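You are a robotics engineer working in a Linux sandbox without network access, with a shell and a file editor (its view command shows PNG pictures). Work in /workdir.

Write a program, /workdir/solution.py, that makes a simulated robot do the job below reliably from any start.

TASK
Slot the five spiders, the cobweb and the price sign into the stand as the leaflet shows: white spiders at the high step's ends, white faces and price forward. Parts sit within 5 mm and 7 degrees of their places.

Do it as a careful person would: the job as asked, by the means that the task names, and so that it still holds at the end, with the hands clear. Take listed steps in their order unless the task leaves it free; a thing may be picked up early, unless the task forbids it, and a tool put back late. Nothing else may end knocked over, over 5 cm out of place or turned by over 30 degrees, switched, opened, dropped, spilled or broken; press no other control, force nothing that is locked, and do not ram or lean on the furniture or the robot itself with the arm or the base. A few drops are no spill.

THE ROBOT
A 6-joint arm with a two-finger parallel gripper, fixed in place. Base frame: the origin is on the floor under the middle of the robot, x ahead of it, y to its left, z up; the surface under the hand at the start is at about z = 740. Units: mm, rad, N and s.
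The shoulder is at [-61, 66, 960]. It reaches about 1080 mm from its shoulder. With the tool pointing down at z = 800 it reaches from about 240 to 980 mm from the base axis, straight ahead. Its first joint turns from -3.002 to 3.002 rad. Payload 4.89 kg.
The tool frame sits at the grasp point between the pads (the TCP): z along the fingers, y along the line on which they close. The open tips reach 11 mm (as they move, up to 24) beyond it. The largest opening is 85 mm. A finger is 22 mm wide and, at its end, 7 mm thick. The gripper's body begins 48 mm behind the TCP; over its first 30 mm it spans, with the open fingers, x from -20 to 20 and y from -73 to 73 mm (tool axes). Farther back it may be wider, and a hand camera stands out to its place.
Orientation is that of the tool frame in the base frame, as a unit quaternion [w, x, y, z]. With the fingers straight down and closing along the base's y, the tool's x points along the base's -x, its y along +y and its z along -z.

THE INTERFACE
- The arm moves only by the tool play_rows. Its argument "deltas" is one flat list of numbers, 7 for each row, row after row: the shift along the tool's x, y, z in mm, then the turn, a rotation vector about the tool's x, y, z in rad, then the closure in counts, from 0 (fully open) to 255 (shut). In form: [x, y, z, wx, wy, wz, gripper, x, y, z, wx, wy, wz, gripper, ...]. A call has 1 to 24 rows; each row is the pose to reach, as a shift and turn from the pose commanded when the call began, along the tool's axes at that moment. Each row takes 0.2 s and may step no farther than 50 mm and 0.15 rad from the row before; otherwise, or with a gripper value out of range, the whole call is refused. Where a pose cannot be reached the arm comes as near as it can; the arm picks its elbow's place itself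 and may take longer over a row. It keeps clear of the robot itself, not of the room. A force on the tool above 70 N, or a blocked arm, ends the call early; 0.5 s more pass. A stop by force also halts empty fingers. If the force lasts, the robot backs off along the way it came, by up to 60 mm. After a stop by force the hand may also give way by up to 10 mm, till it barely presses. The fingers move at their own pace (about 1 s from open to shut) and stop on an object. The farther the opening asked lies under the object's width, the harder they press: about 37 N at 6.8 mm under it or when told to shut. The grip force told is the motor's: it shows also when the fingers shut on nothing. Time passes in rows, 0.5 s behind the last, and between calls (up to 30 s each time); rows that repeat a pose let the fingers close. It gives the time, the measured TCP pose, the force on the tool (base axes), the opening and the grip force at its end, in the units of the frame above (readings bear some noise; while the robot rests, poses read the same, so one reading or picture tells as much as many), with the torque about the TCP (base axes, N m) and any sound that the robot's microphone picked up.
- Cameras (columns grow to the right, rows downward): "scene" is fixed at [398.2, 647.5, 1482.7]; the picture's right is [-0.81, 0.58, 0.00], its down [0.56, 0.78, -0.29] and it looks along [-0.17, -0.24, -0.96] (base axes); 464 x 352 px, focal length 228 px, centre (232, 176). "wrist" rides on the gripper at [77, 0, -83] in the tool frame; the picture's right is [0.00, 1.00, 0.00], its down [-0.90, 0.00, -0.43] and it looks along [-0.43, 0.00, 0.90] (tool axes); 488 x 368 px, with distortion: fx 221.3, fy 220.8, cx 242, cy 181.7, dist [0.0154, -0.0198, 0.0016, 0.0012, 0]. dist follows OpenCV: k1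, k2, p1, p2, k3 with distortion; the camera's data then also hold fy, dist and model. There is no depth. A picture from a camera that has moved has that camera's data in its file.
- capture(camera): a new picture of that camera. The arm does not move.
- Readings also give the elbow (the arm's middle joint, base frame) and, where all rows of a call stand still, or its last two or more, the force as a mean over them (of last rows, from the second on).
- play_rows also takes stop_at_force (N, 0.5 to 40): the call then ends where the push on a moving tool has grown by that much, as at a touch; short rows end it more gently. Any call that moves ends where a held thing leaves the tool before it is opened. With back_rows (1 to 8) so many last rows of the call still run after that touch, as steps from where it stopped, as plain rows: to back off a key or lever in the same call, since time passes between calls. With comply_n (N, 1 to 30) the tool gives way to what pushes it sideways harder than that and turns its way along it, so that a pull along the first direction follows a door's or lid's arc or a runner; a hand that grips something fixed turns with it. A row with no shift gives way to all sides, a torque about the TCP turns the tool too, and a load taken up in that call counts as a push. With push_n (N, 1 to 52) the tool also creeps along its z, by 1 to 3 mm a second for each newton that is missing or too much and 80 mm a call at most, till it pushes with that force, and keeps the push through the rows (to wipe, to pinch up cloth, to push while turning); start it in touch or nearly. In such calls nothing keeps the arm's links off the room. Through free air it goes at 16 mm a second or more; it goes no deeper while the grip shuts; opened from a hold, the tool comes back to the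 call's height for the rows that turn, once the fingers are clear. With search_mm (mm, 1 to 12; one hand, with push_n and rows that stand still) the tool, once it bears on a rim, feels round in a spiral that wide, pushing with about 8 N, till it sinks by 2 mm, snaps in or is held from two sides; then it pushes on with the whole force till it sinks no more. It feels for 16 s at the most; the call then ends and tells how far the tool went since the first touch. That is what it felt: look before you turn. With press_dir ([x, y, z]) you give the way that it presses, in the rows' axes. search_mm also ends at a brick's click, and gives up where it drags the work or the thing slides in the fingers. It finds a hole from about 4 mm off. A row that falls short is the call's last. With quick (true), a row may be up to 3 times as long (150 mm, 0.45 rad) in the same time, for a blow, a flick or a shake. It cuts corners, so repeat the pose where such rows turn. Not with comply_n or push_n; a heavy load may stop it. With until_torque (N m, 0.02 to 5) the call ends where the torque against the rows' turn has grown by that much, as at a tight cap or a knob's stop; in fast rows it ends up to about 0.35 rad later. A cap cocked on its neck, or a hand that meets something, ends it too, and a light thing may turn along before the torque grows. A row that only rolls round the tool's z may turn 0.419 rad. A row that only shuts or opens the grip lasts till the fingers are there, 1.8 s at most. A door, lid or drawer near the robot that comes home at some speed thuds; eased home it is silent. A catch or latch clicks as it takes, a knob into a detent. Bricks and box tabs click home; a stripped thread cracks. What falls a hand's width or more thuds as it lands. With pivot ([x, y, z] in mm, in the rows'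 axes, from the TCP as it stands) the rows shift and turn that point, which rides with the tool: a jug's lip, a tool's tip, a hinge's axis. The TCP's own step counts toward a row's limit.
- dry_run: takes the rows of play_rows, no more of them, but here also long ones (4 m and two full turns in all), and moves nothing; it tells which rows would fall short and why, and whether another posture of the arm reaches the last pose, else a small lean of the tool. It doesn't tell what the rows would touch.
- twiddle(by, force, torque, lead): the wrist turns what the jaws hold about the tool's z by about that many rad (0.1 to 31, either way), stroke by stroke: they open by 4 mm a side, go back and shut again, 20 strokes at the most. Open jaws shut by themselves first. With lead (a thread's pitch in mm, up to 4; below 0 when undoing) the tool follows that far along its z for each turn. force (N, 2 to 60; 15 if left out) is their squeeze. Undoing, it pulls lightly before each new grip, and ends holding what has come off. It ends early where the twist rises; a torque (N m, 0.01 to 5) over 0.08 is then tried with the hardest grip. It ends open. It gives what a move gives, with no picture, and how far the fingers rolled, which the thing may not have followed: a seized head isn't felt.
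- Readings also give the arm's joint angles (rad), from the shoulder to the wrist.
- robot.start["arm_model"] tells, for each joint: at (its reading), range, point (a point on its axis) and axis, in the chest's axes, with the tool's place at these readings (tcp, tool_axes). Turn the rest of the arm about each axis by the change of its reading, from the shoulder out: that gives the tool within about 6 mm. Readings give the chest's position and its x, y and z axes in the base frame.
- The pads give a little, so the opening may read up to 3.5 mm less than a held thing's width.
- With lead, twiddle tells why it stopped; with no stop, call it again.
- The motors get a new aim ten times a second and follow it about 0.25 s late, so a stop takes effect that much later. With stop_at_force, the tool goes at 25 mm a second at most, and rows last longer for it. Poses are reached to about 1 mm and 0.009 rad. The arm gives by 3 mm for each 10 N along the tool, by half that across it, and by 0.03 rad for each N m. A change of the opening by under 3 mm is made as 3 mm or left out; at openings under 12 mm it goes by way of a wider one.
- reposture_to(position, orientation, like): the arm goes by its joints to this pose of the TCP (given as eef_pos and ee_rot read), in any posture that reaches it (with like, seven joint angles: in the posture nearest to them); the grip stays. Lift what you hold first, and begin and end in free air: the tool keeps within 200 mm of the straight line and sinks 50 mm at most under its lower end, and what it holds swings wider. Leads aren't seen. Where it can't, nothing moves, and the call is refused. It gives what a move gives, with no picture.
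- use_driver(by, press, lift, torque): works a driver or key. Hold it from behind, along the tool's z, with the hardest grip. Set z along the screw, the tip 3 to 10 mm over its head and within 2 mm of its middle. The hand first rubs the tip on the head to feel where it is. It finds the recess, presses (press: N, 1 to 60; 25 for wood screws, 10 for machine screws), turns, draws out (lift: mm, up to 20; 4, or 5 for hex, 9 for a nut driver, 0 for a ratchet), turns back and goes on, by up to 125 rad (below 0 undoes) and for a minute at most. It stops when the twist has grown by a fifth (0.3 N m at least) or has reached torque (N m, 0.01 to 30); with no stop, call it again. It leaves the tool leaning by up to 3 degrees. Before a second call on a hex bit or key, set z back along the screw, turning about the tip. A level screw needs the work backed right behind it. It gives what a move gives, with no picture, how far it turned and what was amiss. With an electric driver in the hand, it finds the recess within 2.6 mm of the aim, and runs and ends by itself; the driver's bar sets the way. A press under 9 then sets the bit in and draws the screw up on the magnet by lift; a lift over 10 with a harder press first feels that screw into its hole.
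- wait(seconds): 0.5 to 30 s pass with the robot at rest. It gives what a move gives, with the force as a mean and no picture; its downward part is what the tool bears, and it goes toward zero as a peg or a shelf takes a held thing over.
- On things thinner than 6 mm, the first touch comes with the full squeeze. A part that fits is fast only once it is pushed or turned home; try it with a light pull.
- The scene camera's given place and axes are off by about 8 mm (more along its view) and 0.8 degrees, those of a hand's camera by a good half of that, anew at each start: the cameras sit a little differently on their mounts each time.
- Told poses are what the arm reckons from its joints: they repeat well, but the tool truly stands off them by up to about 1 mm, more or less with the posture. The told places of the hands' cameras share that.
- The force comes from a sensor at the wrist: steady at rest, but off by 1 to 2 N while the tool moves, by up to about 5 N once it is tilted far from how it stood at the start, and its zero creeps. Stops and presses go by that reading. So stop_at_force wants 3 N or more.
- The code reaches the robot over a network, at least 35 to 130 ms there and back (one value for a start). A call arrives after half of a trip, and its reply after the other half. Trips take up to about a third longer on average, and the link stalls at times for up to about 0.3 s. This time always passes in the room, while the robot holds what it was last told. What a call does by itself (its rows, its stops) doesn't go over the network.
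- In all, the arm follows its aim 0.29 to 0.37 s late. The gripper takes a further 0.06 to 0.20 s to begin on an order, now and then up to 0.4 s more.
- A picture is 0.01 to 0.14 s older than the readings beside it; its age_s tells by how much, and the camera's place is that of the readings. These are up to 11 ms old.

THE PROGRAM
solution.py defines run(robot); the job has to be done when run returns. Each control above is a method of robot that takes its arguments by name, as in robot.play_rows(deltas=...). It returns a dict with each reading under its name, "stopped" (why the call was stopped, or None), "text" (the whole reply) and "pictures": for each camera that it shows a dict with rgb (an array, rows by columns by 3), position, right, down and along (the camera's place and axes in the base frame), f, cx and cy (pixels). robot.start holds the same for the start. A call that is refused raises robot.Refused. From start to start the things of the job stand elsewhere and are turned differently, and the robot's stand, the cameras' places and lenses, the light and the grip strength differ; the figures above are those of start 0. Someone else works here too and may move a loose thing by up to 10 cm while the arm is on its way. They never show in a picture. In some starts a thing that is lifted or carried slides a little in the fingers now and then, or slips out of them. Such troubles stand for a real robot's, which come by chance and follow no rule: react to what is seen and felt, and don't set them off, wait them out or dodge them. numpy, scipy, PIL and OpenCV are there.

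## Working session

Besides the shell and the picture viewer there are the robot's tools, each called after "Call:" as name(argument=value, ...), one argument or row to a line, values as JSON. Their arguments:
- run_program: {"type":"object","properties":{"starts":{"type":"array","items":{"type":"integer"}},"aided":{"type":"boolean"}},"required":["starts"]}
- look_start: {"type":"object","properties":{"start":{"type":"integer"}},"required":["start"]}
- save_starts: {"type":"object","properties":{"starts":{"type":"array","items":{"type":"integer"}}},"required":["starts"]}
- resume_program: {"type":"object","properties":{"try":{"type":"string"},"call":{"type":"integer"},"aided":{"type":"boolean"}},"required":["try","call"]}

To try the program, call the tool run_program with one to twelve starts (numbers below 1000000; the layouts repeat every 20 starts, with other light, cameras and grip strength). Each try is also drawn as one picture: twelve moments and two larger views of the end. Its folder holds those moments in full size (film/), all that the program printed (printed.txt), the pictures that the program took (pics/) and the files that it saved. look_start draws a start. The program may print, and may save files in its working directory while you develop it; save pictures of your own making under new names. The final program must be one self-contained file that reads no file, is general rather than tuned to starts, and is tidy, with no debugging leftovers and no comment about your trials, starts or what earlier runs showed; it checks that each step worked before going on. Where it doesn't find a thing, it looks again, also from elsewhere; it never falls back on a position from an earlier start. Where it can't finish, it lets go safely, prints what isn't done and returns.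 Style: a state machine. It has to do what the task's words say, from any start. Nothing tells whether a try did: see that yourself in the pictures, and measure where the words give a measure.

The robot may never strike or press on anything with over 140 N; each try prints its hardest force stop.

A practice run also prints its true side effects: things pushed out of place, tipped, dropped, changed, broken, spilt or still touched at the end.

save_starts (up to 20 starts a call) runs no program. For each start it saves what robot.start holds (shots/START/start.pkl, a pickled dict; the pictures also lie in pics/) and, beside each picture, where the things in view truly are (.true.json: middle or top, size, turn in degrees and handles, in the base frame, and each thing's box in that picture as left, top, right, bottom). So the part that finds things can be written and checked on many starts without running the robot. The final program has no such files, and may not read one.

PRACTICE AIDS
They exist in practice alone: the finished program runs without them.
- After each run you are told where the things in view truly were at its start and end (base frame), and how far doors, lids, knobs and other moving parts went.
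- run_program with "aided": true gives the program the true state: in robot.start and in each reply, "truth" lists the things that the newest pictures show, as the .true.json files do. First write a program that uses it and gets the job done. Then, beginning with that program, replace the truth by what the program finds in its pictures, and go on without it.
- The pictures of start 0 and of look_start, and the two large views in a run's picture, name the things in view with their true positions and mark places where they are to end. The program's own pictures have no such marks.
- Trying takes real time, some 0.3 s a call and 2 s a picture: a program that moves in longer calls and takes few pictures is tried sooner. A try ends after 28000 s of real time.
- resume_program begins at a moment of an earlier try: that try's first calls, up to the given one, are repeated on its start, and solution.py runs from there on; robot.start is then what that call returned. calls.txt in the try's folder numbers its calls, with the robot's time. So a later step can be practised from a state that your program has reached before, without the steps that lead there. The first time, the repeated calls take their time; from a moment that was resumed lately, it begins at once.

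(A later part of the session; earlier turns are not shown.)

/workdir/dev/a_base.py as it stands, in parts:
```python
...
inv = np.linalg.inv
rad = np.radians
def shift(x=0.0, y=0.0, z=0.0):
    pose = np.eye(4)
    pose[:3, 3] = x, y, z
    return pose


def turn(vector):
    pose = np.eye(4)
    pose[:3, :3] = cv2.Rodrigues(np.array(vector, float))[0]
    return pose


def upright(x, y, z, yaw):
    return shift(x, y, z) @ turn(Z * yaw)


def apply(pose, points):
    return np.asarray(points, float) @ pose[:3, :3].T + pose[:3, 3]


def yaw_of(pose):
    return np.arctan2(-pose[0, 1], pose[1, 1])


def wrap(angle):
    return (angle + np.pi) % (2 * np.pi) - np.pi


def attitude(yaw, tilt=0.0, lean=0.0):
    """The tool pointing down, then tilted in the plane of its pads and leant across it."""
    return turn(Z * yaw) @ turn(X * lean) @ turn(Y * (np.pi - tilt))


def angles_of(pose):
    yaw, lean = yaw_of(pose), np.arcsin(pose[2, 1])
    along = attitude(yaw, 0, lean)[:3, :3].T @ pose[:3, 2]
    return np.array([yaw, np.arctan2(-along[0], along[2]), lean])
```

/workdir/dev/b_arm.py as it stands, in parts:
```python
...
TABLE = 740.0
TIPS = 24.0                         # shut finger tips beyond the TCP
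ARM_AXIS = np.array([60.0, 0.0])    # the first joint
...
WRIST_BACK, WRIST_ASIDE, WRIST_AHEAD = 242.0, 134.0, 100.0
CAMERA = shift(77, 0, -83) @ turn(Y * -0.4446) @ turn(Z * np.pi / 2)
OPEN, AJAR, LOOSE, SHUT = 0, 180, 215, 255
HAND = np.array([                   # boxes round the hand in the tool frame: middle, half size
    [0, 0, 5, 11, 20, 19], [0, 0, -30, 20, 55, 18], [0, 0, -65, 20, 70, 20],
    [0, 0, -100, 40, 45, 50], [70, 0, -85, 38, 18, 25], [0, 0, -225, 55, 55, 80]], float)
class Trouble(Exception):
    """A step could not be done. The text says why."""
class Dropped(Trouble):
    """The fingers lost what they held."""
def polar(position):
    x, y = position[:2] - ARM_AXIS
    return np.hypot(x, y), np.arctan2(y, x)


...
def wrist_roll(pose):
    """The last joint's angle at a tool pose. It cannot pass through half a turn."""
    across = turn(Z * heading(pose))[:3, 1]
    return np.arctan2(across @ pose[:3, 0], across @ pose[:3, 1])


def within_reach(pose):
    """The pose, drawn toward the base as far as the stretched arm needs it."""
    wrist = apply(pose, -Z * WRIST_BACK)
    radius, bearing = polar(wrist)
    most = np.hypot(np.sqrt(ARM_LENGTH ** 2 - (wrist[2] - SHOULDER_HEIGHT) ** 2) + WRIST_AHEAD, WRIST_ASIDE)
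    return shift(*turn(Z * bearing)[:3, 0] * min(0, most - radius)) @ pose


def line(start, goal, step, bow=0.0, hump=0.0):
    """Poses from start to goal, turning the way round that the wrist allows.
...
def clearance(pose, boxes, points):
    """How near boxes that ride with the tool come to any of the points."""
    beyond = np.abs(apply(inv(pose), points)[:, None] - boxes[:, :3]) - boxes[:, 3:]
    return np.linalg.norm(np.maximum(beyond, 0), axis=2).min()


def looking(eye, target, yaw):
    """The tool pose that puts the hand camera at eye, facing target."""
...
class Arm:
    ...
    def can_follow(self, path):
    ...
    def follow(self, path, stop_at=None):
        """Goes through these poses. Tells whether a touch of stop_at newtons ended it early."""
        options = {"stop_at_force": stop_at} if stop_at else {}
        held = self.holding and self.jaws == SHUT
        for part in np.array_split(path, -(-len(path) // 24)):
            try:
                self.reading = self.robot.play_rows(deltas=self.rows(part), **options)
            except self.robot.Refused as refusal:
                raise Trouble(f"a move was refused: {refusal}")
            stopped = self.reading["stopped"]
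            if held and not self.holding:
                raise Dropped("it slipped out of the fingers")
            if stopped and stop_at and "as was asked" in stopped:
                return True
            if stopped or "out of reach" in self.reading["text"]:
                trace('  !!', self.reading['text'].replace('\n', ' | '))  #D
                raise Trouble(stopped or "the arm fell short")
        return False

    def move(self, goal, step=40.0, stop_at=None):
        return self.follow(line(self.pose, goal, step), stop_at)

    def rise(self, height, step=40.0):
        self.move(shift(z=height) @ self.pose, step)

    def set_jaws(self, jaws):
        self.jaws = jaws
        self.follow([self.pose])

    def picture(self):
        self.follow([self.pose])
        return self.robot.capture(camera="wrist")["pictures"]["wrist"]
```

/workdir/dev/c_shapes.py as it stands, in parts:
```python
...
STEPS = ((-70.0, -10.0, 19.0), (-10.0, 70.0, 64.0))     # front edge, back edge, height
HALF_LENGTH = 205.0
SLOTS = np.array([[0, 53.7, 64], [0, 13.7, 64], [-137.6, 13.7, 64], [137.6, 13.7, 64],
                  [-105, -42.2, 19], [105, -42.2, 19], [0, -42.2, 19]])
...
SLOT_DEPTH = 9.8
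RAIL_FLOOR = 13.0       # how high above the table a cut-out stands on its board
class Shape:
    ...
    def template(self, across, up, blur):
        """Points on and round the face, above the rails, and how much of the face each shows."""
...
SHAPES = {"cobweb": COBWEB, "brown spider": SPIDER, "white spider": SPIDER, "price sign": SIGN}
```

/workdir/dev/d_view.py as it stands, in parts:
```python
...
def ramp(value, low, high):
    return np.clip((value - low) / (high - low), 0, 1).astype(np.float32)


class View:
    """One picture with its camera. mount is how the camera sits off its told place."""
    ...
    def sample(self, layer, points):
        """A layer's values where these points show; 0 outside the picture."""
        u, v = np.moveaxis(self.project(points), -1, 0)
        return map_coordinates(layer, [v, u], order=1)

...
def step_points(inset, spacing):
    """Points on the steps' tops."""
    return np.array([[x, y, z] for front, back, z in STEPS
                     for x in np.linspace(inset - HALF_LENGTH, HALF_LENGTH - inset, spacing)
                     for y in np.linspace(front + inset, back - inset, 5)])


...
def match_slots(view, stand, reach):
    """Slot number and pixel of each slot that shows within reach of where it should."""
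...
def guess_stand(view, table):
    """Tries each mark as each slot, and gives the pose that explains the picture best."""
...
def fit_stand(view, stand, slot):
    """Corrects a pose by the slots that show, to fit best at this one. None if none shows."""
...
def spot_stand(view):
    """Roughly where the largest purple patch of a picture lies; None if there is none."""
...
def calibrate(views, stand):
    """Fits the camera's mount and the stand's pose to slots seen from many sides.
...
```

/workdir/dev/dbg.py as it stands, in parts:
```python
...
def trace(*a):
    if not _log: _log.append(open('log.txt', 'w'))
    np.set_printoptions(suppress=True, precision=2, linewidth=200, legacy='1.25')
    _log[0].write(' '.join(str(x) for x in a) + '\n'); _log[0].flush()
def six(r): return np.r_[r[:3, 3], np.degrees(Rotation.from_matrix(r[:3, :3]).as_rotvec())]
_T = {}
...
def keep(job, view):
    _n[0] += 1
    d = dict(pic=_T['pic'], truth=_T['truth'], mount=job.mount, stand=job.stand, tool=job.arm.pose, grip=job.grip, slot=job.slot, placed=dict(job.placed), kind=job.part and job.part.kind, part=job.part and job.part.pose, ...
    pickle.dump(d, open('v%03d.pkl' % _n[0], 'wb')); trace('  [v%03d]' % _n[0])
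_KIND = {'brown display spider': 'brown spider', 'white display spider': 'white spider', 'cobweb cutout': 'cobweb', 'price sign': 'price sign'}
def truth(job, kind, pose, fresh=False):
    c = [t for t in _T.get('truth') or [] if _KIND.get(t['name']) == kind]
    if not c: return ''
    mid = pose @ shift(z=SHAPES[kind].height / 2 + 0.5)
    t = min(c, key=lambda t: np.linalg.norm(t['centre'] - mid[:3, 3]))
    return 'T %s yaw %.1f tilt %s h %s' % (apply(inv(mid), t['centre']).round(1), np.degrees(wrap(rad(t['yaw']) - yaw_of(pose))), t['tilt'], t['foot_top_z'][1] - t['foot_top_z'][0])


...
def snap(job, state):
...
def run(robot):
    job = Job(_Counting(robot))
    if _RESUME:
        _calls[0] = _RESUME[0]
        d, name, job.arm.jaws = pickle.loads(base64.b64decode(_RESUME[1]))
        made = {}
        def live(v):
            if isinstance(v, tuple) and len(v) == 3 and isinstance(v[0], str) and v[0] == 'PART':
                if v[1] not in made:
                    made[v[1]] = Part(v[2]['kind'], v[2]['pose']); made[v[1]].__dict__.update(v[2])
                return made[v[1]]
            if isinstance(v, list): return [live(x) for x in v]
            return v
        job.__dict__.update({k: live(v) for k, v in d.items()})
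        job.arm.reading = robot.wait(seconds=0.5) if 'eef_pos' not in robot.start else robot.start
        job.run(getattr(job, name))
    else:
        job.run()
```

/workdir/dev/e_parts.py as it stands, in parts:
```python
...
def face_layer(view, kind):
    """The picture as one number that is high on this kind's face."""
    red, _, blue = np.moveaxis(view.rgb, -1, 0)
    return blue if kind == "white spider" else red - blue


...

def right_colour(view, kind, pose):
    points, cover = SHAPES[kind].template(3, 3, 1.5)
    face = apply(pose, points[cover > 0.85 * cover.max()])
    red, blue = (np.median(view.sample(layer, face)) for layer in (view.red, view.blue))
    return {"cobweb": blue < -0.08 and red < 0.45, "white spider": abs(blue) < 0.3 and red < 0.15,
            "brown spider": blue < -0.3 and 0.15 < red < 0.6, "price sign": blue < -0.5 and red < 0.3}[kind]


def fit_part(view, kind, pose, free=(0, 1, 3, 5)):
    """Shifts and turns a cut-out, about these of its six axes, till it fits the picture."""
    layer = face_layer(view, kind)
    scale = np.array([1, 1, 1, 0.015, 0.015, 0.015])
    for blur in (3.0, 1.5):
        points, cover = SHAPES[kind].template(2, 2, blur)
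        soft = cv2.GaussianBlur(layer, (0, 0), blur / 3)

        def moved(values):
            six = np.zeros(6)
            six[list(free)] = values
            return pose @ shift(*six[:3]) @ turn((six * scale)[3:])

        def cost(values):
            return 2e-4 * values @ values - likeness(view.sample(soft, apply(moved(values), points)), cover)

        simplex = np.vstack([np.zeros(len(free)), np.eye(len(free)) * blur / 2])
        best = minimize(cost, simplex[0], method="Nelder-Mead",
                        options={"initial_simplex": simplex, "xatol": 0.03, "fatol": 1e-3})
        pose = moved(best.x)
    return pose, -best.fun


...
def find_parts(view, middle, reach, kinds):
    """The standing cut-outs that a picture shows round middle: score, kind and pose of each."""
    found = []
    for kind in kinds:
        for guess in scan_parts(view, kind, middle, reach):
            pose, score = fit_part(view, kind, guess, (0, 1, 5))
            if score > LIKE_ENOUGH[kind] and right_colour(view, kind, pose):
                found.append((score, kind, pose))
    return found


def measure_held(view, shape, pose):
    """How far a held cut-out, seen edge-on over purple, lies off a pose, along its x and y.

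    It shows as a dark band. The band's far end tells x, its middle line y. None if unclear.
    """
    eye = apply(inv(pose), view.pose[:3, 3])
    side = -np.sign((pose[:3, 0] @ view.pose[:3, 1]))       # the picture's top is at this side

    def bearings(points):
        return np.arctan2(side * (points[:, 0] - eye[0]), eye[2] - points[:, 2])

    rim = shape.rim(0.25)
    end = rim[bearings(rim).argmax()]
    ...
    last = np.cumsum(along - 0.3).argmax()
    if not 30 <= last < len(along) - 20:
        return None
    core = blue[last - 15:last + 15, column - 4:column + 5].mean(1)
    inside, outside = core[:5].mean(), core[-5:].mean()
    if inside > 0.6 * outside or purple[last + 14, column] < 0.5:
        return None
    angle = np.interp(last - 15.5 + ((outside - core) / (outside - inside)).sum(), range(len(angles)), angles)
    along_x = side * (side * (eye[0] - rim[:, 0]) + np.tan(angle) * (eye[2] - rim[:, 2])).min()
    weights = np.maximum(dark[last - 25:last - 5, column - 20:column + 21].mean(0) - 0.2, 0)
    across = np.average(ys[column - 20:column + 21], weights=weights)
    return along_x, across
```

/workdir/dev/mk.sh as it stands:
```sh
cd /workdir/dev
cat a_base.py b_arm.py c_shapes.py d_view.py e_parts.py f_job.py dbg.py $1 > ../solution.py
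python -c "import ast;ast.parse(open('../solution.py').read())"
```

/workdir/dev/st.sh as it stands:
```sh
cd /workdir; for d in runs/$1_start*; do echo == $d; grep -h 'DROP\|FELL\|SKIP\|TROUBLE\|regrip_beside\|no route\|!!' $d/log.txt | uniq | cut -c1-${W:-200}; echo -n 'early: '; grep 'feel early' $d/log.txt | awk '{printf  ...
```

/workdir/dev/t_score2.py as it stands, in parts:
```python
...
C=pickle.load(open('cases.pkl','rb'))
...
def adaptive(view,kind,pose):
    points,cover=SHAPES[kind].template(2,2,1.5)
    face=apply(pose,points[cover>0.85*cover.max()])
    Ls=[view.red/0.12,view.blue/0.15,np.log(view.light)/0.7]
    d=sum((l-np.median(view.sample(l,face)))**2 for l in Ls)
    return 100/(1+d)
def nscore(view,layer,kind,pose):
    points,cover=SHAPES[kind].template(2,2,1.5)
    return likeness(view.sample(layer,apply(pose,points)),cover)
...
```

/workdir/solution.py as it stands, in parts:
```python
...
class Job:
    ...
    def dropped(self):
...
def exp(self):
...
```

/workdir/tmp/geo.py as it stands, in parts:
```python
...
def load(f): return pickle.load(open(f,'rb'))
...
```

```bash
cd /workdir/dev; python - <<'E'
exec(open('load.py').read())
Y_=pickle.load(open('lay.pkl','rb'))
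for s in range(20):
    T=Y_[s]; st=[t for t in T if t['name'].startswith('stepped')][0]
    P=upright(*st['centre'][:2],740,rad(st['yaw'])); r,b=polar(P[:3,3])
    out=[]
    for t in T:
        if 'board' in t['name'] or 'leaflet' in t['name']:
            out.append((t['name'][-12:], apply(inv(P),t['centre'])[:2].round().astype(int).tolist(), round(t['yaw']-st['yaw'])%180))
    print(s,round(r),'rel',round(np.degrees(wrap(rad(st['yaw'])-b-np.pi/2))),out)
E
```

```text
0 546 rel -26 [('cobweb board', [339, 127], 16), (' price board', [-337, -25], 2), ('ider leaflet', [82, -289], 170)]
1 463 rel -7 [('ider leaflet', [11, -261], 0), ('cobweb board', [330, 57], 8), (' price board', [-348, -28], 172)]
2 703 rel 174 [(' price board', [349, -105], 169), ('cobweb board', [-322, 14], 172), (' parts board', [-512, 184], 169), ('ider leaflet', [26, 289], 3)]
3 490 rel -104 [(' price board', [0, -315], 96), ('ider leaflet', [376, 25], 87), ('cobweb board', [-71, 361], 97)]
4 560 rel 174 [('ider leaflet', [1, 284], 8), (' price board', [330, -116], 163), ('cobweb board', [-371, -71], 177), (' parts board', [-554, 72], 178)]
5 484 rel 68 [('cobweb board', [107, -385], 102), (' parts board', [-7, -659], 101), (' price board', [-15, 228], 95), ('ider leaflet', [-348, -206], 110)]
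6 641 rel 177 [(' price board', [353, -83], 4), ('cobweb board', [-327, -65], 16), (' parts board', [-536, 38], 3), ('ider leaflet', [6, 311], 16)]
7 614 rel -43 [('cobweb board', [268, 181], 38), (' parts board', [499, 201], 33), ('ider leaflet', [192, -286], 26), (' price board', [-341, -166], 31)]
8 656 rel -70 [(' price board', [-253, -299], 48), ('cobweb board', [141, 252], 63), (' parts board', [366, 347], 57), ('ider leaflet', [281, -211], 58)]
9 477 rel -157 [('cobweb board', [-284, 202], 136), (' price board', [244, -210], 139), ('ider leaflet', [166, 323], 133)]
10 449 rel 101 [('ider leaflet', [-289, 179], 52), (' price board', [182, 295], 76)]
11 707 rel -174 [('cobweb board', [-352, -97], 11)]
12 537 rel 46 [(' price board', [-156, 293], 98)]
13 571 rel 168 [('cobweb board', [-323, 2], 4)]
14 471 rel -84 [('cobweb board', [83, 370], 72)]
15 571 rel -133 [(' price board', [218, -274], 125)]
16 459 rel 177 [('ider leaflet', [18, 270], 163), (' price board', [311, -50], 168), ('cobweb board', [-337, 58], 168)]
17 599 rel 162 [(' price board', [328, -22], 1)]
18 587 rel -79 [(' price board', [-129, -270], 59)]
19 517 rel -153 [(' price board', [271, -200], 140)]
```

```bash
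cd /workdir/runs; for d in 019_start0 020_* 021_* 022_*; do echo -n "$d: "; awk '/^> /{s=$3} s==1 && /feel early/{printf "%s(%s) ", $3, $0~/tips \[ *-?[3-4][0-9]\./?"side":"top"} s==1 && /DROP/{printf "DROP:%s ", $4}' $d/log.txt; echo; done; grep -h DROP 02[01]_*/log.txt 019_start0/log.txt | cut -c1-120
```

```text
019_start0: 10.2(top) 0.18(side) -0.06(side) 
020_start0: 2.71(top) -0.35(side) -0.07(side) -0.04(side) 
020_start2: 
020_start3: 7.2(top) -0.17(side) -0.22(side) 
020_start6: 0.2(top) -0.04(side) 0.06(side) 
021_start10: DROP:clock: DROP:clock: 6.8(top) -0.2(top) -0.35(side) -0.08(side) 
021_start11: 0.1(top) 0.27(side) -0.11(side) 0.06(side) 0.12(side) 0.2(side) 0.0(side) 0.13(side) 
021_start13: 0.1(top) 0.13(side) -0.12(side) 
021_start16: 
021_start2: 0.0(top) -0.57(side) 0.2(side) 
021_start9: 0.0(top) -0.01(side) -0.21(side) 
022_start10: 14.0(top) 0.0(top) -0.07(side) -0.13(side) 
022_start2: DROP:carry 0.5(top) -0.41(side) 0.04(side) 
022_start3: 2.8(top) -0.1(top) -0.11(side) 0.19(side) 
022_start6: -0.1(top) 0.12(side) -0.31(side) 
DROP brown spider clock: 161.9 | eef_pos: [395.4, 519.9, 937.4] | ee_rot: [-0.001, -0.682, 0.731, 0.001] | wrist_force: 
DROP brown spider clock: 197.1 | eef_pos: [395.4, 520.3, 948.3] | ee_rot: [0.002, -0.683, 0.73, -0.001] | wrist_force: [
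DROP white spider clock: 421.6 | eef_pos: [512.2, -168.7, 947.9] | ee_rot: [-0.001, 0.815, -0.579, 0.0] | wrist_force: [
DROP cobweb clock: 75.0 | eef_pos: [155.7, 636.3, 1023.2] | ee_rot: [-0.002, 0.918, -0.397, -0.001] | wrist_force: [0.1,
DROP white spider clock: 214.8 | eef_pos: [156.9, 830.6, 942.2] | ee_rot: [0.0, 0.934, -0.356, 0.002] | wrist_force: [0.
DROP white spider clock: 253.6 | eef_pos: [332.1, 621.3, 979.8] | ee_rot: [0.002, 0.952, -0.307, 0.002] | wrist_force: [
```

```bash
cd /workdir/dev; cat > t_score3.py <<'E'
exec(open('t_score2.py').read().split("if __name__")[0])
R={}
for tag,kind,pic,mount,pose,tc,name in C[::2]:
    v=View(pic,mount); free=(0,1,3,5) if tag=='sight' else (0,2,3,4)
    def go(p):
        p,s=fit_part(v,kind,p,free); return p,nscore(v,adaptive(v,kind,p),kind,p),s
    p,s,s0=go(pose); e=apply(inv(p@shift(z=SHAPES[kind].height/2+.5)),tc)
    dec=max([0]+[s2 for p2,s2,_ in (go(pose@shift(*o)) for o in ((30,0,0),(0,-25,0))) if np.linalg.norm((p2-p)[:3,3])>8])
    R.setdefault((tag,kind),[]).append([s,dec,*e])
    if s<0.6: print(tag,kind,name,round(s,2),round(s0,2),e.round(1))
for k in sorted(R):
    a=np.array(R[k]); print(k,len(a),'score min/med',a[:,0].min().round(2),np.median(a[:,0]).round(2),'decoy med/max',np.median(a[:,1]).round(2),a[:,1].max().round(2),'err mean',a[:,2:].mean(0).round(1),'max',abs(a[:,2:]).max(0).round(1))
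E
time python t_score3.py
```

```text
sight cobweb 019_start0/v012 0.44 0.67 [ 0.3 -0.3 -0.2]
seated cobweb 019_start1/v014 0.28 0.24 [ -3.2   6.3 -21.8]
seated cobweb 020_start0/v015 0.35 0.46 [-0.7 -1.3 -2.6]
sight cobweb 020_start2/v012 0.43 0.45 [-0.8 -1.  -0.4]
seated cobweb 020_start3/v012 0.43 0.42 [ 1.4  0.1 -2.2]
sight cobweb 020_start6/v012 0.25 0.52 [ 0.1 -1.7  0.3]
seated cobweb 021_start10/v015 0.49 0.57 [ 0.9  0.8 -2.6]
seated cobweb 021_start11/v020 0.59 0.6 [ 0.6  0.8 -1.2]
sight cobweb 021_start13/v012 0.3 0.56 [ 0.5 -1.2 -0.2]
sight cobweb 021_start16/v009 0.29 0.64 [ 0.6 -1.5 -0.6]
seated cobweb 021_start2/v015 0.48 0.48 [-1.7  0.3 -1.7]
sight white spider 021_start2/v053 0.33 0.28 [ -5.8  28.6 -39.2]
sight white spider 021_start2/v079 0.32 0.28 [ -6.   28.7 -39.3]
seated cobweb 021_start9/v015 0.38 0.43 [-0.3 -0.1 -3.2]
seated brown spider 021_start9/v034 0.15 0.21 [-3.1 -2.9  4.8]
seated cobweb 022_start10/v015 0.4 0.54 [ 0.8  0.2 -2.4]
seated cobweb 022_start2/v015 0.56 0.59 [-0.9 -0.  -1.7]
seated cobweb 022_start3/v012 0.42 0.45 [ 1.1  0.4 -1.8]
seated white spider 022_start3/v023 0.52 0.2 [2.7 1.4 2.7]
seated white spider 022_start3/v027 0.54 0.26 [1.9 0.9 4.8]
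sight cobweb 022_start6/v012 0.27 0.54 [ 0.3 -1.9  0.6]
('seated', 'brown spider') 16 score min/med 0.15 0.81 decoy med/max 0.23 0.26 err mean [ 0.  -0.1 -0.6] max [3.1 2.9 4.8]
('seated', 'cobweb') 10 score min/med 0.28 0.42 decoy med/max 0.14 0.16 err mean [-0.2  0.7 -4.1] max [ 3.2  6.3 21.8]
('seated', 'price sign') 4 score min/med 0.79 0.81 decoy med/max 0.31 0.36 err mean [ 0.  0. -3.] max [0.8 0.3 3.6]
('seated', 'white spider') 10 score min/med 0.52 0.81 decoy med/max 0.23 0.36 err mean [0.6 0.4 0.9] max [2.7 1.4 4.8]
('sight', 'brown spider') 12 score min/med 0.89 0.91 decoy med/max 0.28 0.42 err mean [-0.   0.   0.4] max [1.4 0.7 1. ]
('sight', 'cobweb') 6 score min/med 0.25 0.3 decoy med/max 0.1 0.14 err mean [ 0.2 -1.3 -0.1] max [0.8 1.9 0.6]
('sight', 'price sign') 3 score min/med 0.78 0.78 decoy med/max 0.59 0.62 err mean [-0.6 -0.3  0.2] max [0.7 1.3 0.5]
('sight', 'white spider') 14 score min/med 0.32 0.86 decoy med/max 0.25 0.31 err mean [-1.2  4.6 -5.4] max [ 6.  28.7 39.3]
real	0m28.925s
user	0m28.881s
sys	0m0.200s
```

```bash
cd /workdir/dev; cp f_job.py /tmp/f_job_old.py; python - <<'E'
import re
def sub(f,a,b,n=1):
    s=open(f).read(); assert s.count(a)>=1,(f,a); open(f,'w').write(s.replace(a,b) if n==0 else s.replace(a,b,n))
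sub('b_arm.py','OPEN, AJAR, LOOSE, SHUT = 0, 180, 215, 255','OPEN, AJAR, FREE, LOOSE, SHUT = 0, 180, 215, 238, 255')
sub('b_arm.py','held = self.holding and self.jaws == SHUT','held = self.holding')
sub('e_parts.py','''def right_colour(view, kind, pose):
    points, cover = SHAPES[kind].template(3, 3, 1.5)
    face = apply(pose, points[cover > 0.85 * cover.max()])
    red, blue = (np.median(view.sample(layer, face)) for layer in (view.red, view.blue))
''','''def face_value(view, layer, kind, pose):
    """A layer's usual value on the face of a cut-out at pose."""
    points, cover = SHAPES[kind].template(2, 2, 1.5)
    return np.median(view.sample(layer, apply(pose, points[cover > 0.85 * cover.max()])))


def same_colour(view, kind, pose):
    """The picture as one number that is high where it has the colour of the face at pose."""
    layers = view.red / 0.12, view.blue / 0.15, np.log(view.light) / 0.7
    return 100 / (1 + sum((layer - face_value(view, layer, kind, pose)) ** 2 for layer in layers))


def right_colour(view, kind, pose):
    red, blue = (face_value(view, layer, kind, pose) for layer in (view.red, view.blue))
''')
sub('e_parts.py','''def fit_part(view, kind, pose, free=(0, 1, 3, 5)):
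    """Shifts and turns a cut-out, about these of its six axes, till it fits the picture."""
    layer = face_layer(view, kind)
''','''def fit_part(view, layer, kind, pose, free):
    """Shifts and turns a cut-out, about these of its six axes, till it fits a layer of the picture."""
''')
sub('e_parts.py','fit_part(view, kind, guess, (0, 1, 5))','fit_part(view, face_layer(view, kind), kind, guess, (0, 1, 5))')
sub('e_parts.py','''    It shows as a dark band. The band's far end tells x, its middle line y. None if unclear.
''','''    It shows as a dark band, and the band's end tells. None if that is unclear.
''')
sub('e_parts.py','lies off a pose, along its x and y.','lies off a pose, along its x.')
sub('e_parts.py','''    along_x = side * (side * (eye[0] - rim[:, 0]) + np.tan(angle) * (eye[2] - rim[:, 2])).min()
    weights = np.maximum(dark[last - 25:last - 5, column - 20:column + 21].mean(0) - 0.2, 0)
    across = np.average(ys[column - 20:column + 21], weights=weights)
    return along_x, across
''','''    return side * (side * (eye[0] - rim[:, 0]) + np.tan(angle) * (eye[2] - rim[:, 2])).min()
''')
E
cat > f_job.py <<'E'
# ---------------------------------------------------------------- the job

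# The leaflet's steps: which cut-out goes into which slot.
LEAFLET = (("cobweb", 0), ("brown spider", 1), ("white spider", 2), ("white spider", 3),
           ("brown spider", 4), ("brown spider", 5), ("price sign", 6))
CARRY_TIPS = {"cobweb": 98.0, "brown spider": 24.0, "white spider": 24.0, "price sign": 15.0}
LOW_REST = -59.0        # far enough forward on the low step for the hand to clear the high row
CLUTTER = 115.0         # whatever crosses the table keeps this high above it
SLIDE = 60.0            # how far a cut-out can slide down and still be in the fingers


def grip_at(x, z, side, tilt=0.0):
    """The tool in a cut-out's frame, its tips at x, z. The camera is on side +1 or -1 of x."""
    return shift(x, 0, z) @ attitude(np.pi * (side > 0), -tilt) @ shift(z=-TIPS)


def ways_in(kind, slot):
    """The ways to take a cut-out to a slot: carrying grip, places to set it down, last grip.

    It is carried deep in the fingers. Where the hand would then meet what is already in the
    stand, it is stood on a step and taken anew: from the side in front of the cobweb, higher up
    in the low row.
    """
    x, y, z = SLOTS[slot]
    for side in (1, -1):
        carry = grip_at(0, CARRY_TIPS[kind], side)
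        beside, low = (x, y - 12, z), (x, LOW_REST, STEPS[0][2])
        if slot == 1:
            for tips, tilt in (((37, 46), 60), ((47, 47), 45)):
                yield carry, [low, beside], grip_at(-side * tips[0], tips[1], side, rad(tilt))
        elif z < STEPS[1][2]:
            yield carry, [low], grip_at(-27 * np.sign(x), 47 if kind == "price sign" else 56, side)
        else:
            yield carry, [beside], carry


class Part:
    def __init__(self, kind, pose, score=1.0):
        self.kind, self.pose, self.score = kind, pose, score
        self.shape = SHAPES[kind]


class Job:
    """A state machine: each state is a method that gives the next state."""

    def __init__(self, robot):
        self.robot, self.arm = robot, Arm(robot)
        self.mount, self.stand, self.table = np.eye(4), None, TABLE
        self.loose = []         # cut-outs seen standing on the table
        self.placed = {}        # slot number: kind
        self.part = self.slot = None
        self.grip = self.carry_grip = self.next_grip = self.last_grip = None
        self.rests = []         # where the held cut-out is still to be set down
        self.visits = {}
        self.skipped = []  #D

    def run(self):
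        state, setbacks = self.find_stand, 0
        state = _T.get('state') or state  #D
        while state:
            try:
                snap(self, state)  #D
                state = state()
            except Dropped as trouble:
                print(f"{state.__name__}: {trouble}")
                trace('DROP', self.part.kind, state.__name__, self.arm.reading['clock'], 'moved', (self.arm.pose @ inv(self.grip) - self.part.pose)[:3, 3])  #D
                state = self.search
            except Trouble as trouble:
                print(f"{state.__name__}: {trouble}")
                trace('TROUBLE', state.__name__, trouble)  #D
                setbacks += 1
                state = self.back_off if setbacks < 4 else self.give_up if setbacks < 6 else None
        for kind, slot in self.todo():
            print(f"Not done: no {kind} is in slot {slot + 1}.")

    def todo(self):
        return [(kind, slot) for kind, slot in LEAFLET if slot not in self.placed
                and slot not in self.skipped  #D
                ]

    def limit(self, what, most):
        key = what, self.slot
        self.visits[key] = self.visits.get(key, 0) + 1
        if self.visits[key] > most:
            raise Trouble(f"too many tries to {what}")

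    # ------------------------------------------------------------ getting about

    def look(self):
        view = View(self.arm.picture(), self.mount)
        keep(self, view)  #D
        return view

    def seat_of(self, slot):
        return self.stand @ shift(*SLOTS[slot] - Z * SLOT_DEPTH)

    def obstacles(self):
        """Points on the stand and on the cut-outs, and points on the leaflet's side of the stand."""
        known, beyond = [np.zeros((1, 3))], np.zeros((1, 3))
        known += [apply(part.pose, part.shape.rim(15)) for part in self.loose]
        if self.stand is not None:
            known += [apply(self.stand, step_points(0, 15))]
            known += [apply(self.seat_of(slot), SHAPES[kind].rim(15)) for slot, kind in self.placed.items()]
            outward = upright(*self.stand[:3, 3], polar(self.stand[:3, 3])[1])
            depth = max(260, 160 + apply(inv(outward) @ self.stand, step_points(0, 2))[:, 0].max())
            beyond = apply(outward, [[depth - 0.4 * abs(y) - 0.36 * (270 - z), y, z]
                                     for y in range(-240, 241, 30) for z in range(120, 271, 30)])
        return np.vstack(known), beyond

    def boxes(self):
        """Boxes round the hand and what it holds, with room for that to slide."""
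        if not self.arm.holding:
            return HAND
        rim = apply(inv(self.grip), np.vstack([self.part.shape.rim(15), [[0, 0, -SLIDE * 0.7]]]))
        return np.vstack([HAND, np.r_[(rim.max(0) + rim.min(0)) / 2, np.ptp(rim, axis=0) / 2]])

    def route(self, goal):
        """A way up, over and down to goal that is clear and in reach; None if there is none."""
        known, beyond = self.obstacles()
        boxes, start = self.boxes(), self.arm.pose
        step = 12 if self.arm.holding else 40

        def cleared(pose):
            lowest = (apply(pose, boxes[:, :3])[:, 2] - boxes[:, 3:] @ np.abs(pose[2, :3])).min()
            pose = shift(z=max(0, TABLE + CLUTTER - lowest)) @ pose
            while clearance(pose, boxes, known) < 20:
                pose = shift(z=10) @ pose
            return pose

        first, last, swings = cleared(start), cleared(goal), []
        for bow in (0, 70, -70, -150):
            for hump in (0, 40, 80, 130):
                swing = [within_reach(pose) for pose in line(first, last, 40, bow, hump)]
                if min(clearance(pose, boxes, known) for pose in swing) > 15:
                    nearness = sum(max(0, 30 - clearance(pose, boxes, beyond)) for pose in swing)
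                    swings.append((abs(bow) + hump + 3 * nearness, bow, hump))
        for _, bow, hump in sorted(swings)[:6]:
            path = line(start, first, step) + line(first, last, max(step, 20), bow, hump) + line(last, goal, step)
            path = [within_reach(pose) for pose in path[:-1]] + [goal]
            if self.arm.can_follow(path):
                return path
        return None

    def travel(self, *goals):
        """Goes to the first of these poses that can be reached. Tells whether there was one."""
        for goal in goals:
            path = self.route(goal)
            if path:
                self.arm.follow(path)
                return True
        trace('  no route', [g[:3, 3] for g in goals])  #D
        return False

    def view_of(self, target, yaw, back, height):
        """Looks at a point from so far back and above. None if the arm cannot get there."""
        eyes = [apply(upright(*target, yaw), [-back * share, 0, height - lower])
                for share, lower in ((1, 0), (0.6, 30), (1.4, 30), (0.2, 60))]
        return self.look() if self.travel(*(looking(eye, target, yaw) for eye in eyes)) else None

    # ------------------------------------------------------------ states: finding things

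    def find_stand(self):
        self.limit("find the stand", 3)
        scene = View(self.robot.capture(camera="scene")["pictures"]["scene"])
        here = polar(self.arm.pose[:3, 3])[1]
        places = [apply(upright(*ARM_AXIS, TABLE, here + aside), X * 600) for aside in (0, -0.6, 0.6, -1.2, 1.2)]
        hint = spot_stand(scene)
        if hint is not None:
            places.insert(0, hint)
        for place in places:
            view = self.view_of(place, polar(place)[1], 90, 400)
            stand = view and guess_stand(view, self.table)
            if stand is not None:
                self.stand = stand
                return self.carry if self.arm.holding else self.calibrate_camera
        raise Trouble("the stand was not found")

    def calibrate_camera(self):
        ahead, views = polar(self.stand[:3, 3])[1] - 0.25, []
        end = 130 * np.sign(self.stand[:3, 0] @ turn(Z * ahead)[:3, 1])
        for yaw, back, aside, along in ((-2.4, 0, 0, -end), (-0.8, 100, 0, end), (0, 40, 60, 0),
                                        (0.8, 20, -60, -end), (2.4, 100, 0, end)):
            target = apply(self.stand, [along, 0, 70])
            eyes = [apply(upright(*target, ahead + yaw), [-back - more, aside, 220]) for more in (0, 50, -50, 100)]
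            if self.travel(*(looking(eye, target, ahead + yaw) for eye in eyes)):
                views.append(self.look())
        result = views and calibrate(views, self.stand)
        if not result:
            return self.find_stand
        self.mount, self.stand = result
        self.table = self.stand[2, 3]
        return self.survey

    def lacking(self):
        """The kinds of which fewer have been seen than are still to be placed."""
        wanted, seen = [kind for kind, _ in self.todo()], [part.kind for part in self.loose]
        return [kind for kind in SHAPES if seen.count(kind) < wanted.count(kind)]

    def note_parts(self, view, middle):
        """Adds the cut-outs seen round middle. Of two in one place the likelier stays."""
        middle = np.r_[middle[:2], self.table + RAIL_FLOOR]
        kinds = sorted({kind for kind, _ in self.todo()})
        seen = [Part(kind, pose, score) for score, kind, pose in find_parts(view, middle, 190, kinds)]
        parts, self.loose = self.loose + seen, []
        for part in sorted(parts, key=lambda part: -part.score - 0.2 * (part.kind == "white spider")):
            x, y, _ = np.abs(apply(inv(self.stand), part.pose[:3, 3]))
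            apart = all(np.linalg.norm((part.pose - other.pose)[:2, 3]) > 35 for other in self.loose)
            if apart and (x > HALF_LENGTH + 20 or y > 90):
                self.loose.append(part)
        trace('  parts', [(p.kind[:3], p.pose[:2, 3].round(), round(np.degrees(yaw_of(p.pose))), round(p.score, 2)) for p in self.loose])  #D

    def survey(self):
        self.limit("find the cut-outs", 3)
        self.arm.jaws = OPEN
        bearing = polar(self.stand[:3, 3])[1]
        outward = upright(*self.stand[:3, 3], bearing)
        for out, aside in ((-60, -320), (80, 320), (60, -320), (-20, 320), (-100, -200), (100, 450),
                           (-100, -450), (0, 200), (-200, 300), (-200, -300), (200, -300), (200, 300)):
            if not self.lacking():
                break
            place = apply(outward, [out, aside, 0])
            view = self.view_of(apply(outward, [out + 40, aside, 0]), bearing - 0.15, 200, 380)
            if view:
                self.note_parts(view, place)
        return self.choose

    def choose(self):
        """Picks the leaflet's next step, a cut-out for it and a way to hold that."""
        if not self.todo():
            return self.finish
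        kind, self.slot = self.todo()[0]
        parts = [part for part in self.loose if part.kind == kind]
        if not parts:
            return self.survey
        seat = self.seat_of(self.slot)
        _, beyond = self.obstacles()

        def cost(option):
            part, (carry, _, last) = option
            rolls = [wrist_roll(pose) for pose in (part.pose @ carry, seat @ carry, seat @ last)]
            cramped = max(0, 330 - polar(apply(seat @ last, -Z * WRIST_BACK))[0])
            camera_out = abs(apply(shift(*SLOTS[self.slot]) @ last, CAMERA[:3, 3])[0]) > 170
            return (np.linalg.norm((part.pose - seat)[:2, 3]) / 300 + abs(rolls[1] - rolls[0]) / 3
                    + 10 * max(0, np.abs(rolls).max() - 2.7) + cramped / 30 + camera_out
                    + max(0, 40 - clearance(seat @ last, HAND, beyond)) / 10 - 2 * part.score)

        for part, (carry, rests, last) in sorted(product(parts, ways_in(kind, self.slot)), key=cost):
            if all(self.route(pose) for pose in (part.pose @ carry, self.stand @ shift(*rests[0]) @ last, seat @ last)):
                self.part, self.rests = part, rests
                self.grip, self.carry_grip, self.last_grip = carry, carry, last
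                trace('  chose', kind, part.pose[:2, 3], apply(last, Z * TIPS), np.degrees(angles_of(last)), 'roll', np.array([wrist_roll(p) for p in (part.pose @ carry, seat @ carry, seat @ last)]))  #D
                return self.sight
        raise Trouble(f"the arm cannot take a {kind} to its slot")

    # ------------------------------------------------------------ states: fetching

    def sight(self):
        """Looks at the cut-out from close by, just before taking it."""
        self.limit("take the cut-out", 6)
        part = self.part
        self.arm.jaws = AJAR
        height = max(125 - CARRY_TIPS[part.kind], 82)
        if not self.travel(*(part.pose @ shift(0, -front, height) @ self.grip for front in (85, 110, 60))):
            raise Trouble(f"the {part.kind} is out of reach")
        view = self.look()
        pose, score = part.pose, 0.0
        for _ in range(2):
            pose, score = fit_part(view, same_colour(view, part.kind, pose), part.kind, pose, (0, 1, 3, 5))
        trace('  sight', round(score, 2), six(inv(part.pose) @ pose), truth(self, part.kind, pose))  #D
        if score < 0.6 or not right_colour(view, part.kind, pose):
            self.loose = [other for other in self.loose if np.linalg.norm((other.pose - pose)[:2, 3]) > 200]
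            return self.survey
        part.pose = upright(*pose[:3, 3], yaw_of(pose))
        return self.grasp

    def take_hold(self, pose):
        """Shuts the fingers on the cut-out standing at pose, and notes how it then lies in them."""
        self.arm.set_jaws(SHUT)
        grip = inv(pose) @ self.arm.pose
        yaw, tilt, _ = angles_of(grip)
        x, _, z = apply(grip, Z * TIPS)
        self.grip = shift(x, 0, z) @ attitude(np.pi * round(yaw / np.pi), tilt) @ shift(z=-TIPS)
        trace('  hold', self.arm.reading['finger_gap'], self.arm.reading['gripper_force'], six(inv(self.grip) @ grip), self.arm.force @ pose[:3, :3])  #D
        return self.arm.holding

    def grasp(self):
        arm, goal = self.arm, self.part.pose @ self.grip
        above = shift(z=arm.pose[2, 3] - goal[2, 3]) @ goal
        arm.move(above)
        if arm.move(goal, 5, stop_at=6) or not self.take_hold(self.part.pose):
            trace('  GRASP FAILED', six(inv(goal) @ arm.pose), arm.force)  #D
            arm.set_jaws(AJAR)
            arm.move(above, 10)
            return self.choose
        self.loose.remove(self.part)
        arm.rise(14, 4)
        return self.carry

    def carry(self):
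        """Takes the cut-out to above the stand and makes sure where the slot is."""
        self.limit("find the slot", 8)
        x, y, z = SLOTS[self.slot]
        heights = (154, 134) if self.slot == 0 else (185, 150)
        if not self.travel(*(self.stand @ shift(x, min(y - 35, self.rests[0][1]), up) @ self.grip for up in heights)):
            raise Trouble("the stand is out of reach")
        view = self.look()
        stand = fit_stand(view, self.stand, self.slot)
        trace('  stand', stand is not None and six(inv(self.stand) @ stand), [k for k, _ in match_slots(view, self.stand, 4)])  #D
        if stand is None:
            return self.find_stand
        self.stand = stand
        self.arm.move(self.rest() @ shift(z=SLIDE + 5) @ self.grip, 12)
        return self.feel

    # ------------------------------------------------------------ states: slotting in

    def rest(self):
        return self.stand @ shift(*self.rests[0])

    def foot(self, place):
        """Where the held cut-out's foot is reckoned to be, seen from a place."""
        return (inv(place) @ self.arm.pose @ inv(self.grip))[:3, 3]

    def touch_down(self):
        """Lowers the foot onto the step. Gives how much sooner it touched than reckoned."""
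        rest = self.rest()
        near = rest @ shift(z=min(4, self.foot(rest)[2])) @ self.grip
        path = line(self.arm.pose, near, 2.5) + line(near, rest @ shift(z=-8) @ self.grip, 1.0)
        if not self.arm.follow(path, stop_at=3):
            raise Trouble("the step was not where it was seen")
        early = self.foot(rest)[2]
        self.grip = shift(z=early) @ self.grip
        return early

    def feel(self, settled=False):
        """Stands the cut-out beside its slot, and finds out how it lies in the fingers."""
        self.limit("set the cut-out down", 16)
        early = self.touch_down()
        along = measure_held(self.look(), self.part.shape, self.arm.pose @ inv(self.grip))
        trace('  feel early', early.round(2), 'band', along and round(along, 2), 'tips', apply(self.grip, Z * TIPS), truth(self, self.part.kind, self.arm.pose @ inv(self.grip)))  #D
        along = along or 0.0
        self.grip = shift(-along) @ self.grip
        slid = abs(early) > 1.5 or (abs(along) > 1.5 and not settled)
        astray = self.last_grip is not self.carry_grip and np.linalg.norm((self.grip - self.last_grip)[:3, 3]) > 3.5
        if slid or astray:
            upright_room = self.slot != 1 or len(self.rests) > 1
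            self.next_grip = shift(z=14) @ self.carry_grip if slid and upright_room else self.last_grip
            return self.regrip
        if len(self.rests) == 1:
            return self.insert
        self.rests = self.rests[1:]
        above = self.rest() @ shift(z=12) @ self.grip
        self.arm.rise(above[2, 3] - self.arm.pose[2, 3], 12)
        self.arm.move(above, 12)
        return self.feel

    def regrip(self):
        """Lets the cut-out stand straight between loose fingers, and takes it anew."""
        arm, rest = self.arm, self.rest()
        x, y, _ = self.foot(rest)
        standing = rest @ shift(x, y)
        tips, goal = arm.pose @ shift(z=TIPS), standing @ self.next_grip @ shift(z=TIPS)
        higher = shift(z=np.clip(goal[2, 3] - tips[2, 3], 0, 16)) @ tips
        arm.set_jaws(LOOSE)
        arm.follow([pose @ shift(z=-TIPS) for pose in line(tips, higher, 6) + line(higher, goal, 6)])
        if not self.take_hold(standing):
            raise Dropped("it slipped out of the fingers")
        arm.rise(3)
        return self.feel_again

    def feel_again(self):
        return self.feel(settled=True)

    def insert(self):
        """Probes for the slot with light touches, each where the earlier ones make it likeliest."""
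        arm, mouth = self.arm, self.stand @ shift(*SLOTS[self.slot])
        x, y = np.meshgrid(*[np.arange(-5, 5.1, 0.2)] * 2, indexing="ij")
        spread = (x / 1.3) ** 2 + y ** 2
        belief = np.exp(-spread / 0.8) + 0.02 * np.exp(-spread / 8)
        arm.rise(3)
        for _ in range(8):
            best = uniform_filter(belief, 8).argmax()
            aim = mouth @ shift(x.flat[best], y.flat[best])
            for _ in range(3):
                arm.move(aim @ shift(z=2.5) @ self.grip, 6)
                if np.abs(self.foot(aim)[:2]).max() < 0.45:
                    break
            free = arm.force
            arm.move(aim @ shift(z=-4) @ self.grip, 1.0, stop_at=3)
            trace('  peck', apply(inv(mouth), aim[:3, 3])[:2], self.foot(mouth), (arm.force - free) @ mouth[:3, :3])  #D
            if self.foot(mouth)[2] < -0.5:
                arm.move(aim @ shift(z=-SLOT_DEPTH - 2) @ self.grip, 1.0, stop_at=7)
                trace('  push', self.foot(mouth), (arm.force - free) @ mouth[:3, :3])  #D
            foot = self.foot(mouth)
            if foot[2] < 1.5 - SLOT_DEPTH:
                return self.release
            miss = np.maximum(np.abs(x - foot[0]), np.abs(y - foot[1]))
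            if foot[2] < -0.5:      # caught on the slot's chamfer, which pushes toward the middle
                push = (arm.force - free) @ mouth[:3, :3]
                toward = ramp((x - foot[0]) * push[0] + (y - foot[1]) * push[1], -0.4, 0.4)
                belief *= 0.05 + ramp(miss, 2.2, 1.5) * ramp(miss, 0.2, 0.8) * toward
            else:
                belief *= 0.1 + ramp(miss, 0.7, 1.3)
            arm.rise(3 - foot[2])
            if foot[2] > 1:
                break
        return self.return_to_rest

    def return_to_rest(self):
        self.limit("slot the cut-out in", 3)
        self.arm.move(self.rest() @ shift(z=max(3, self.foot(self.rest())[2])) @ self.grip, 6)
        self.touch_down()
        self.next_grip = shift(z=14) @ self.carry_grip if self.last_grip is self.carry_grip else self.last_grip
        return self.regrip

    def release(self):
        self.arm.set_jaws(AJAR if self.last_grip is self.carry_grip else FREE)
        self.placed[self.slot] = self.part.kind
        trace('  released F', self.arm.force @ self.stand[:3, :3])  #D
        self.arm.rise(self.part.shape.height + 15 - apply(self.grip, Z * TIPS)[2], 8)
        return self.check

    def check(self):
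        """Looks whether the cut-out has stayed in its slot, if need be from several places."""
        seat, kind = self.seat_of(self.slot), self.part.kind
        self.arm.jaws = AJAR
        tips = max(self.part.shape.height + 30, 185 - SLOTS[self.slot, 2])
        places = [seat @ shift(y=-front) @ grip_at(0, tips + higher, side)
                  for front, higher in ((70, 0), (110, -25), (130, 20)) for side in (1, -1)]
        places[:2] = sorted(places[:2], key=lambda pose: abs(wrist_roll(pose) - wrist_roll(self.arm.pose)))
        for place in places:
            if self.travel(place):
                view = self.look()
                pose, score = fit_part(view, same_colour(view, kind, seat), kind, seat, (0, 2, 3, 4))
                x, _, z = apply(inv(seat), pose[:3, 3])
                trace('  seated', self.slot, round(score, 2), six(inv(seat) @ pose), right_colour(view, kind, pose), truth(self, kind, seat))  #D
                if score > 0.42 and abs(x) < 4 and -8 < z < 4 and pose[2, 2] > np.cos(rad(6)):
                    return self.choose
        del self.placed[self.slot]
        raise Dropped("it did not stay in its slot")

    def finish(self):
        self.arm.rise(40)
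        print("All seven cut-outs are in their slots.")
        trace('END', [(k, truth(self, kind, self.seat_of(k), True)) for k, kind in self.placed.items()])  #D

    # ------------------------------------------------------------ states: setbacks

    def search(self):
        """Looks for a cut-out that was dropped."""
        self.arm.jaws = OPEN
        place = self.part.pose[:3, 3]
        lost = (self.arm.pose @ inv(self.grip))[:3, 3]  #D
        for yaw in (0, 1.2):
            view = self.view_of(place, polar(place)[1] + yaw - 0.2, 140, 330)
            if view:
                self.note_parts(view, place)
            if self.part.kind not in self.lacking():
                return self.choose
        lost[2] = self.table; [self.view_of(lost, polar(lost)[1] + yaw, 90, 330) for yaw in (0, 1.2)]  #D
        trace('  FELL', [(t['centre'], t['yaw'], t['tilt'], t['foot_top_z']) for t in _T['truth'] or [] if _KIND.get(t['name']) == self.part.kind and t['tilt'] not in range(86, 95)], 'from', place, np.degrees(yaw_of(self.part.pose)))  #D
        self.skipped.append(self.slot); trace('SKIP')  #D
        return self.choose

    def back_off(self):
        """Lifts the hand clear and takes the step up again."""
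        self.visits.clear()
        if self.arm.jaws == LOOSE:
            self.arm.set_jaws(SHUT)
        self.arm.rise(25, 6)
        if self.arm.holding:
            return self.carry
        self.loose = []
        return self.find_stand if self.slot is None else self.survey

    def give_up(self):
        """Stands what is held back in its rails, or else sets it down where it is."""
        arm = self.arm
        if arm.holding:
            self.travel(self.part.pose @ shift(z=SLIDE) @ self.grip)
            foot = apply(arm.pose @ inv(self.grip), np.zeros(3))
            arm.move(shift(z=self.table - 3 - foot[2]) @ arm.pose, 2.5, stop_at=4)
            arm.set_jaws(AJAR)
            arm.rise(100, 8)


def run(robot):
    Job(robot).run()
E
python - <<'E'
s=open('/workdir/dev/dbg.py').read()
s=s.replace("job.run(getattr(job, name))","_T['state'] = getattr(job, name); job.run()")
open('/workdir/dev/dbg.py','w').write(s)
E
cat > final.sh <<'E'
cd /workdir/dev
cat a_base.py b_arm.py c_shapes.py d_view.py e_parts.py f_job.py | grep -v '#D$' > ../solution.py
python -m pyflakes ../solution.py 2>/dev/null; python -c "import ast;ast.parse(open('../solution.py').read())"; wc ../solution.py
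E
sh mk.sh; sed -i 's/regrip_beside/return_to_rest\\|GRASP/' st.sh; cat st.sh
```

```text
cd /workdir; for d in runs/$1_start*; do echo == $d; grep -h 'DROP\|FELL\|SKIP\|TROUBLE\|return_to_rest\|GRASP\|no route\|!!' $d/log.txt | uniq | cut -c1-${W:-200}; echo -n 'early: '; grep 'feel early' $d/log.txt | awk '{printf "%.0f ", $3}'; echo picks $(grep -c '> carry' $d/log.txt) pecks $(grep -c peck $d/log.txt) placed $(grep -c released $d/log.txt); done
```

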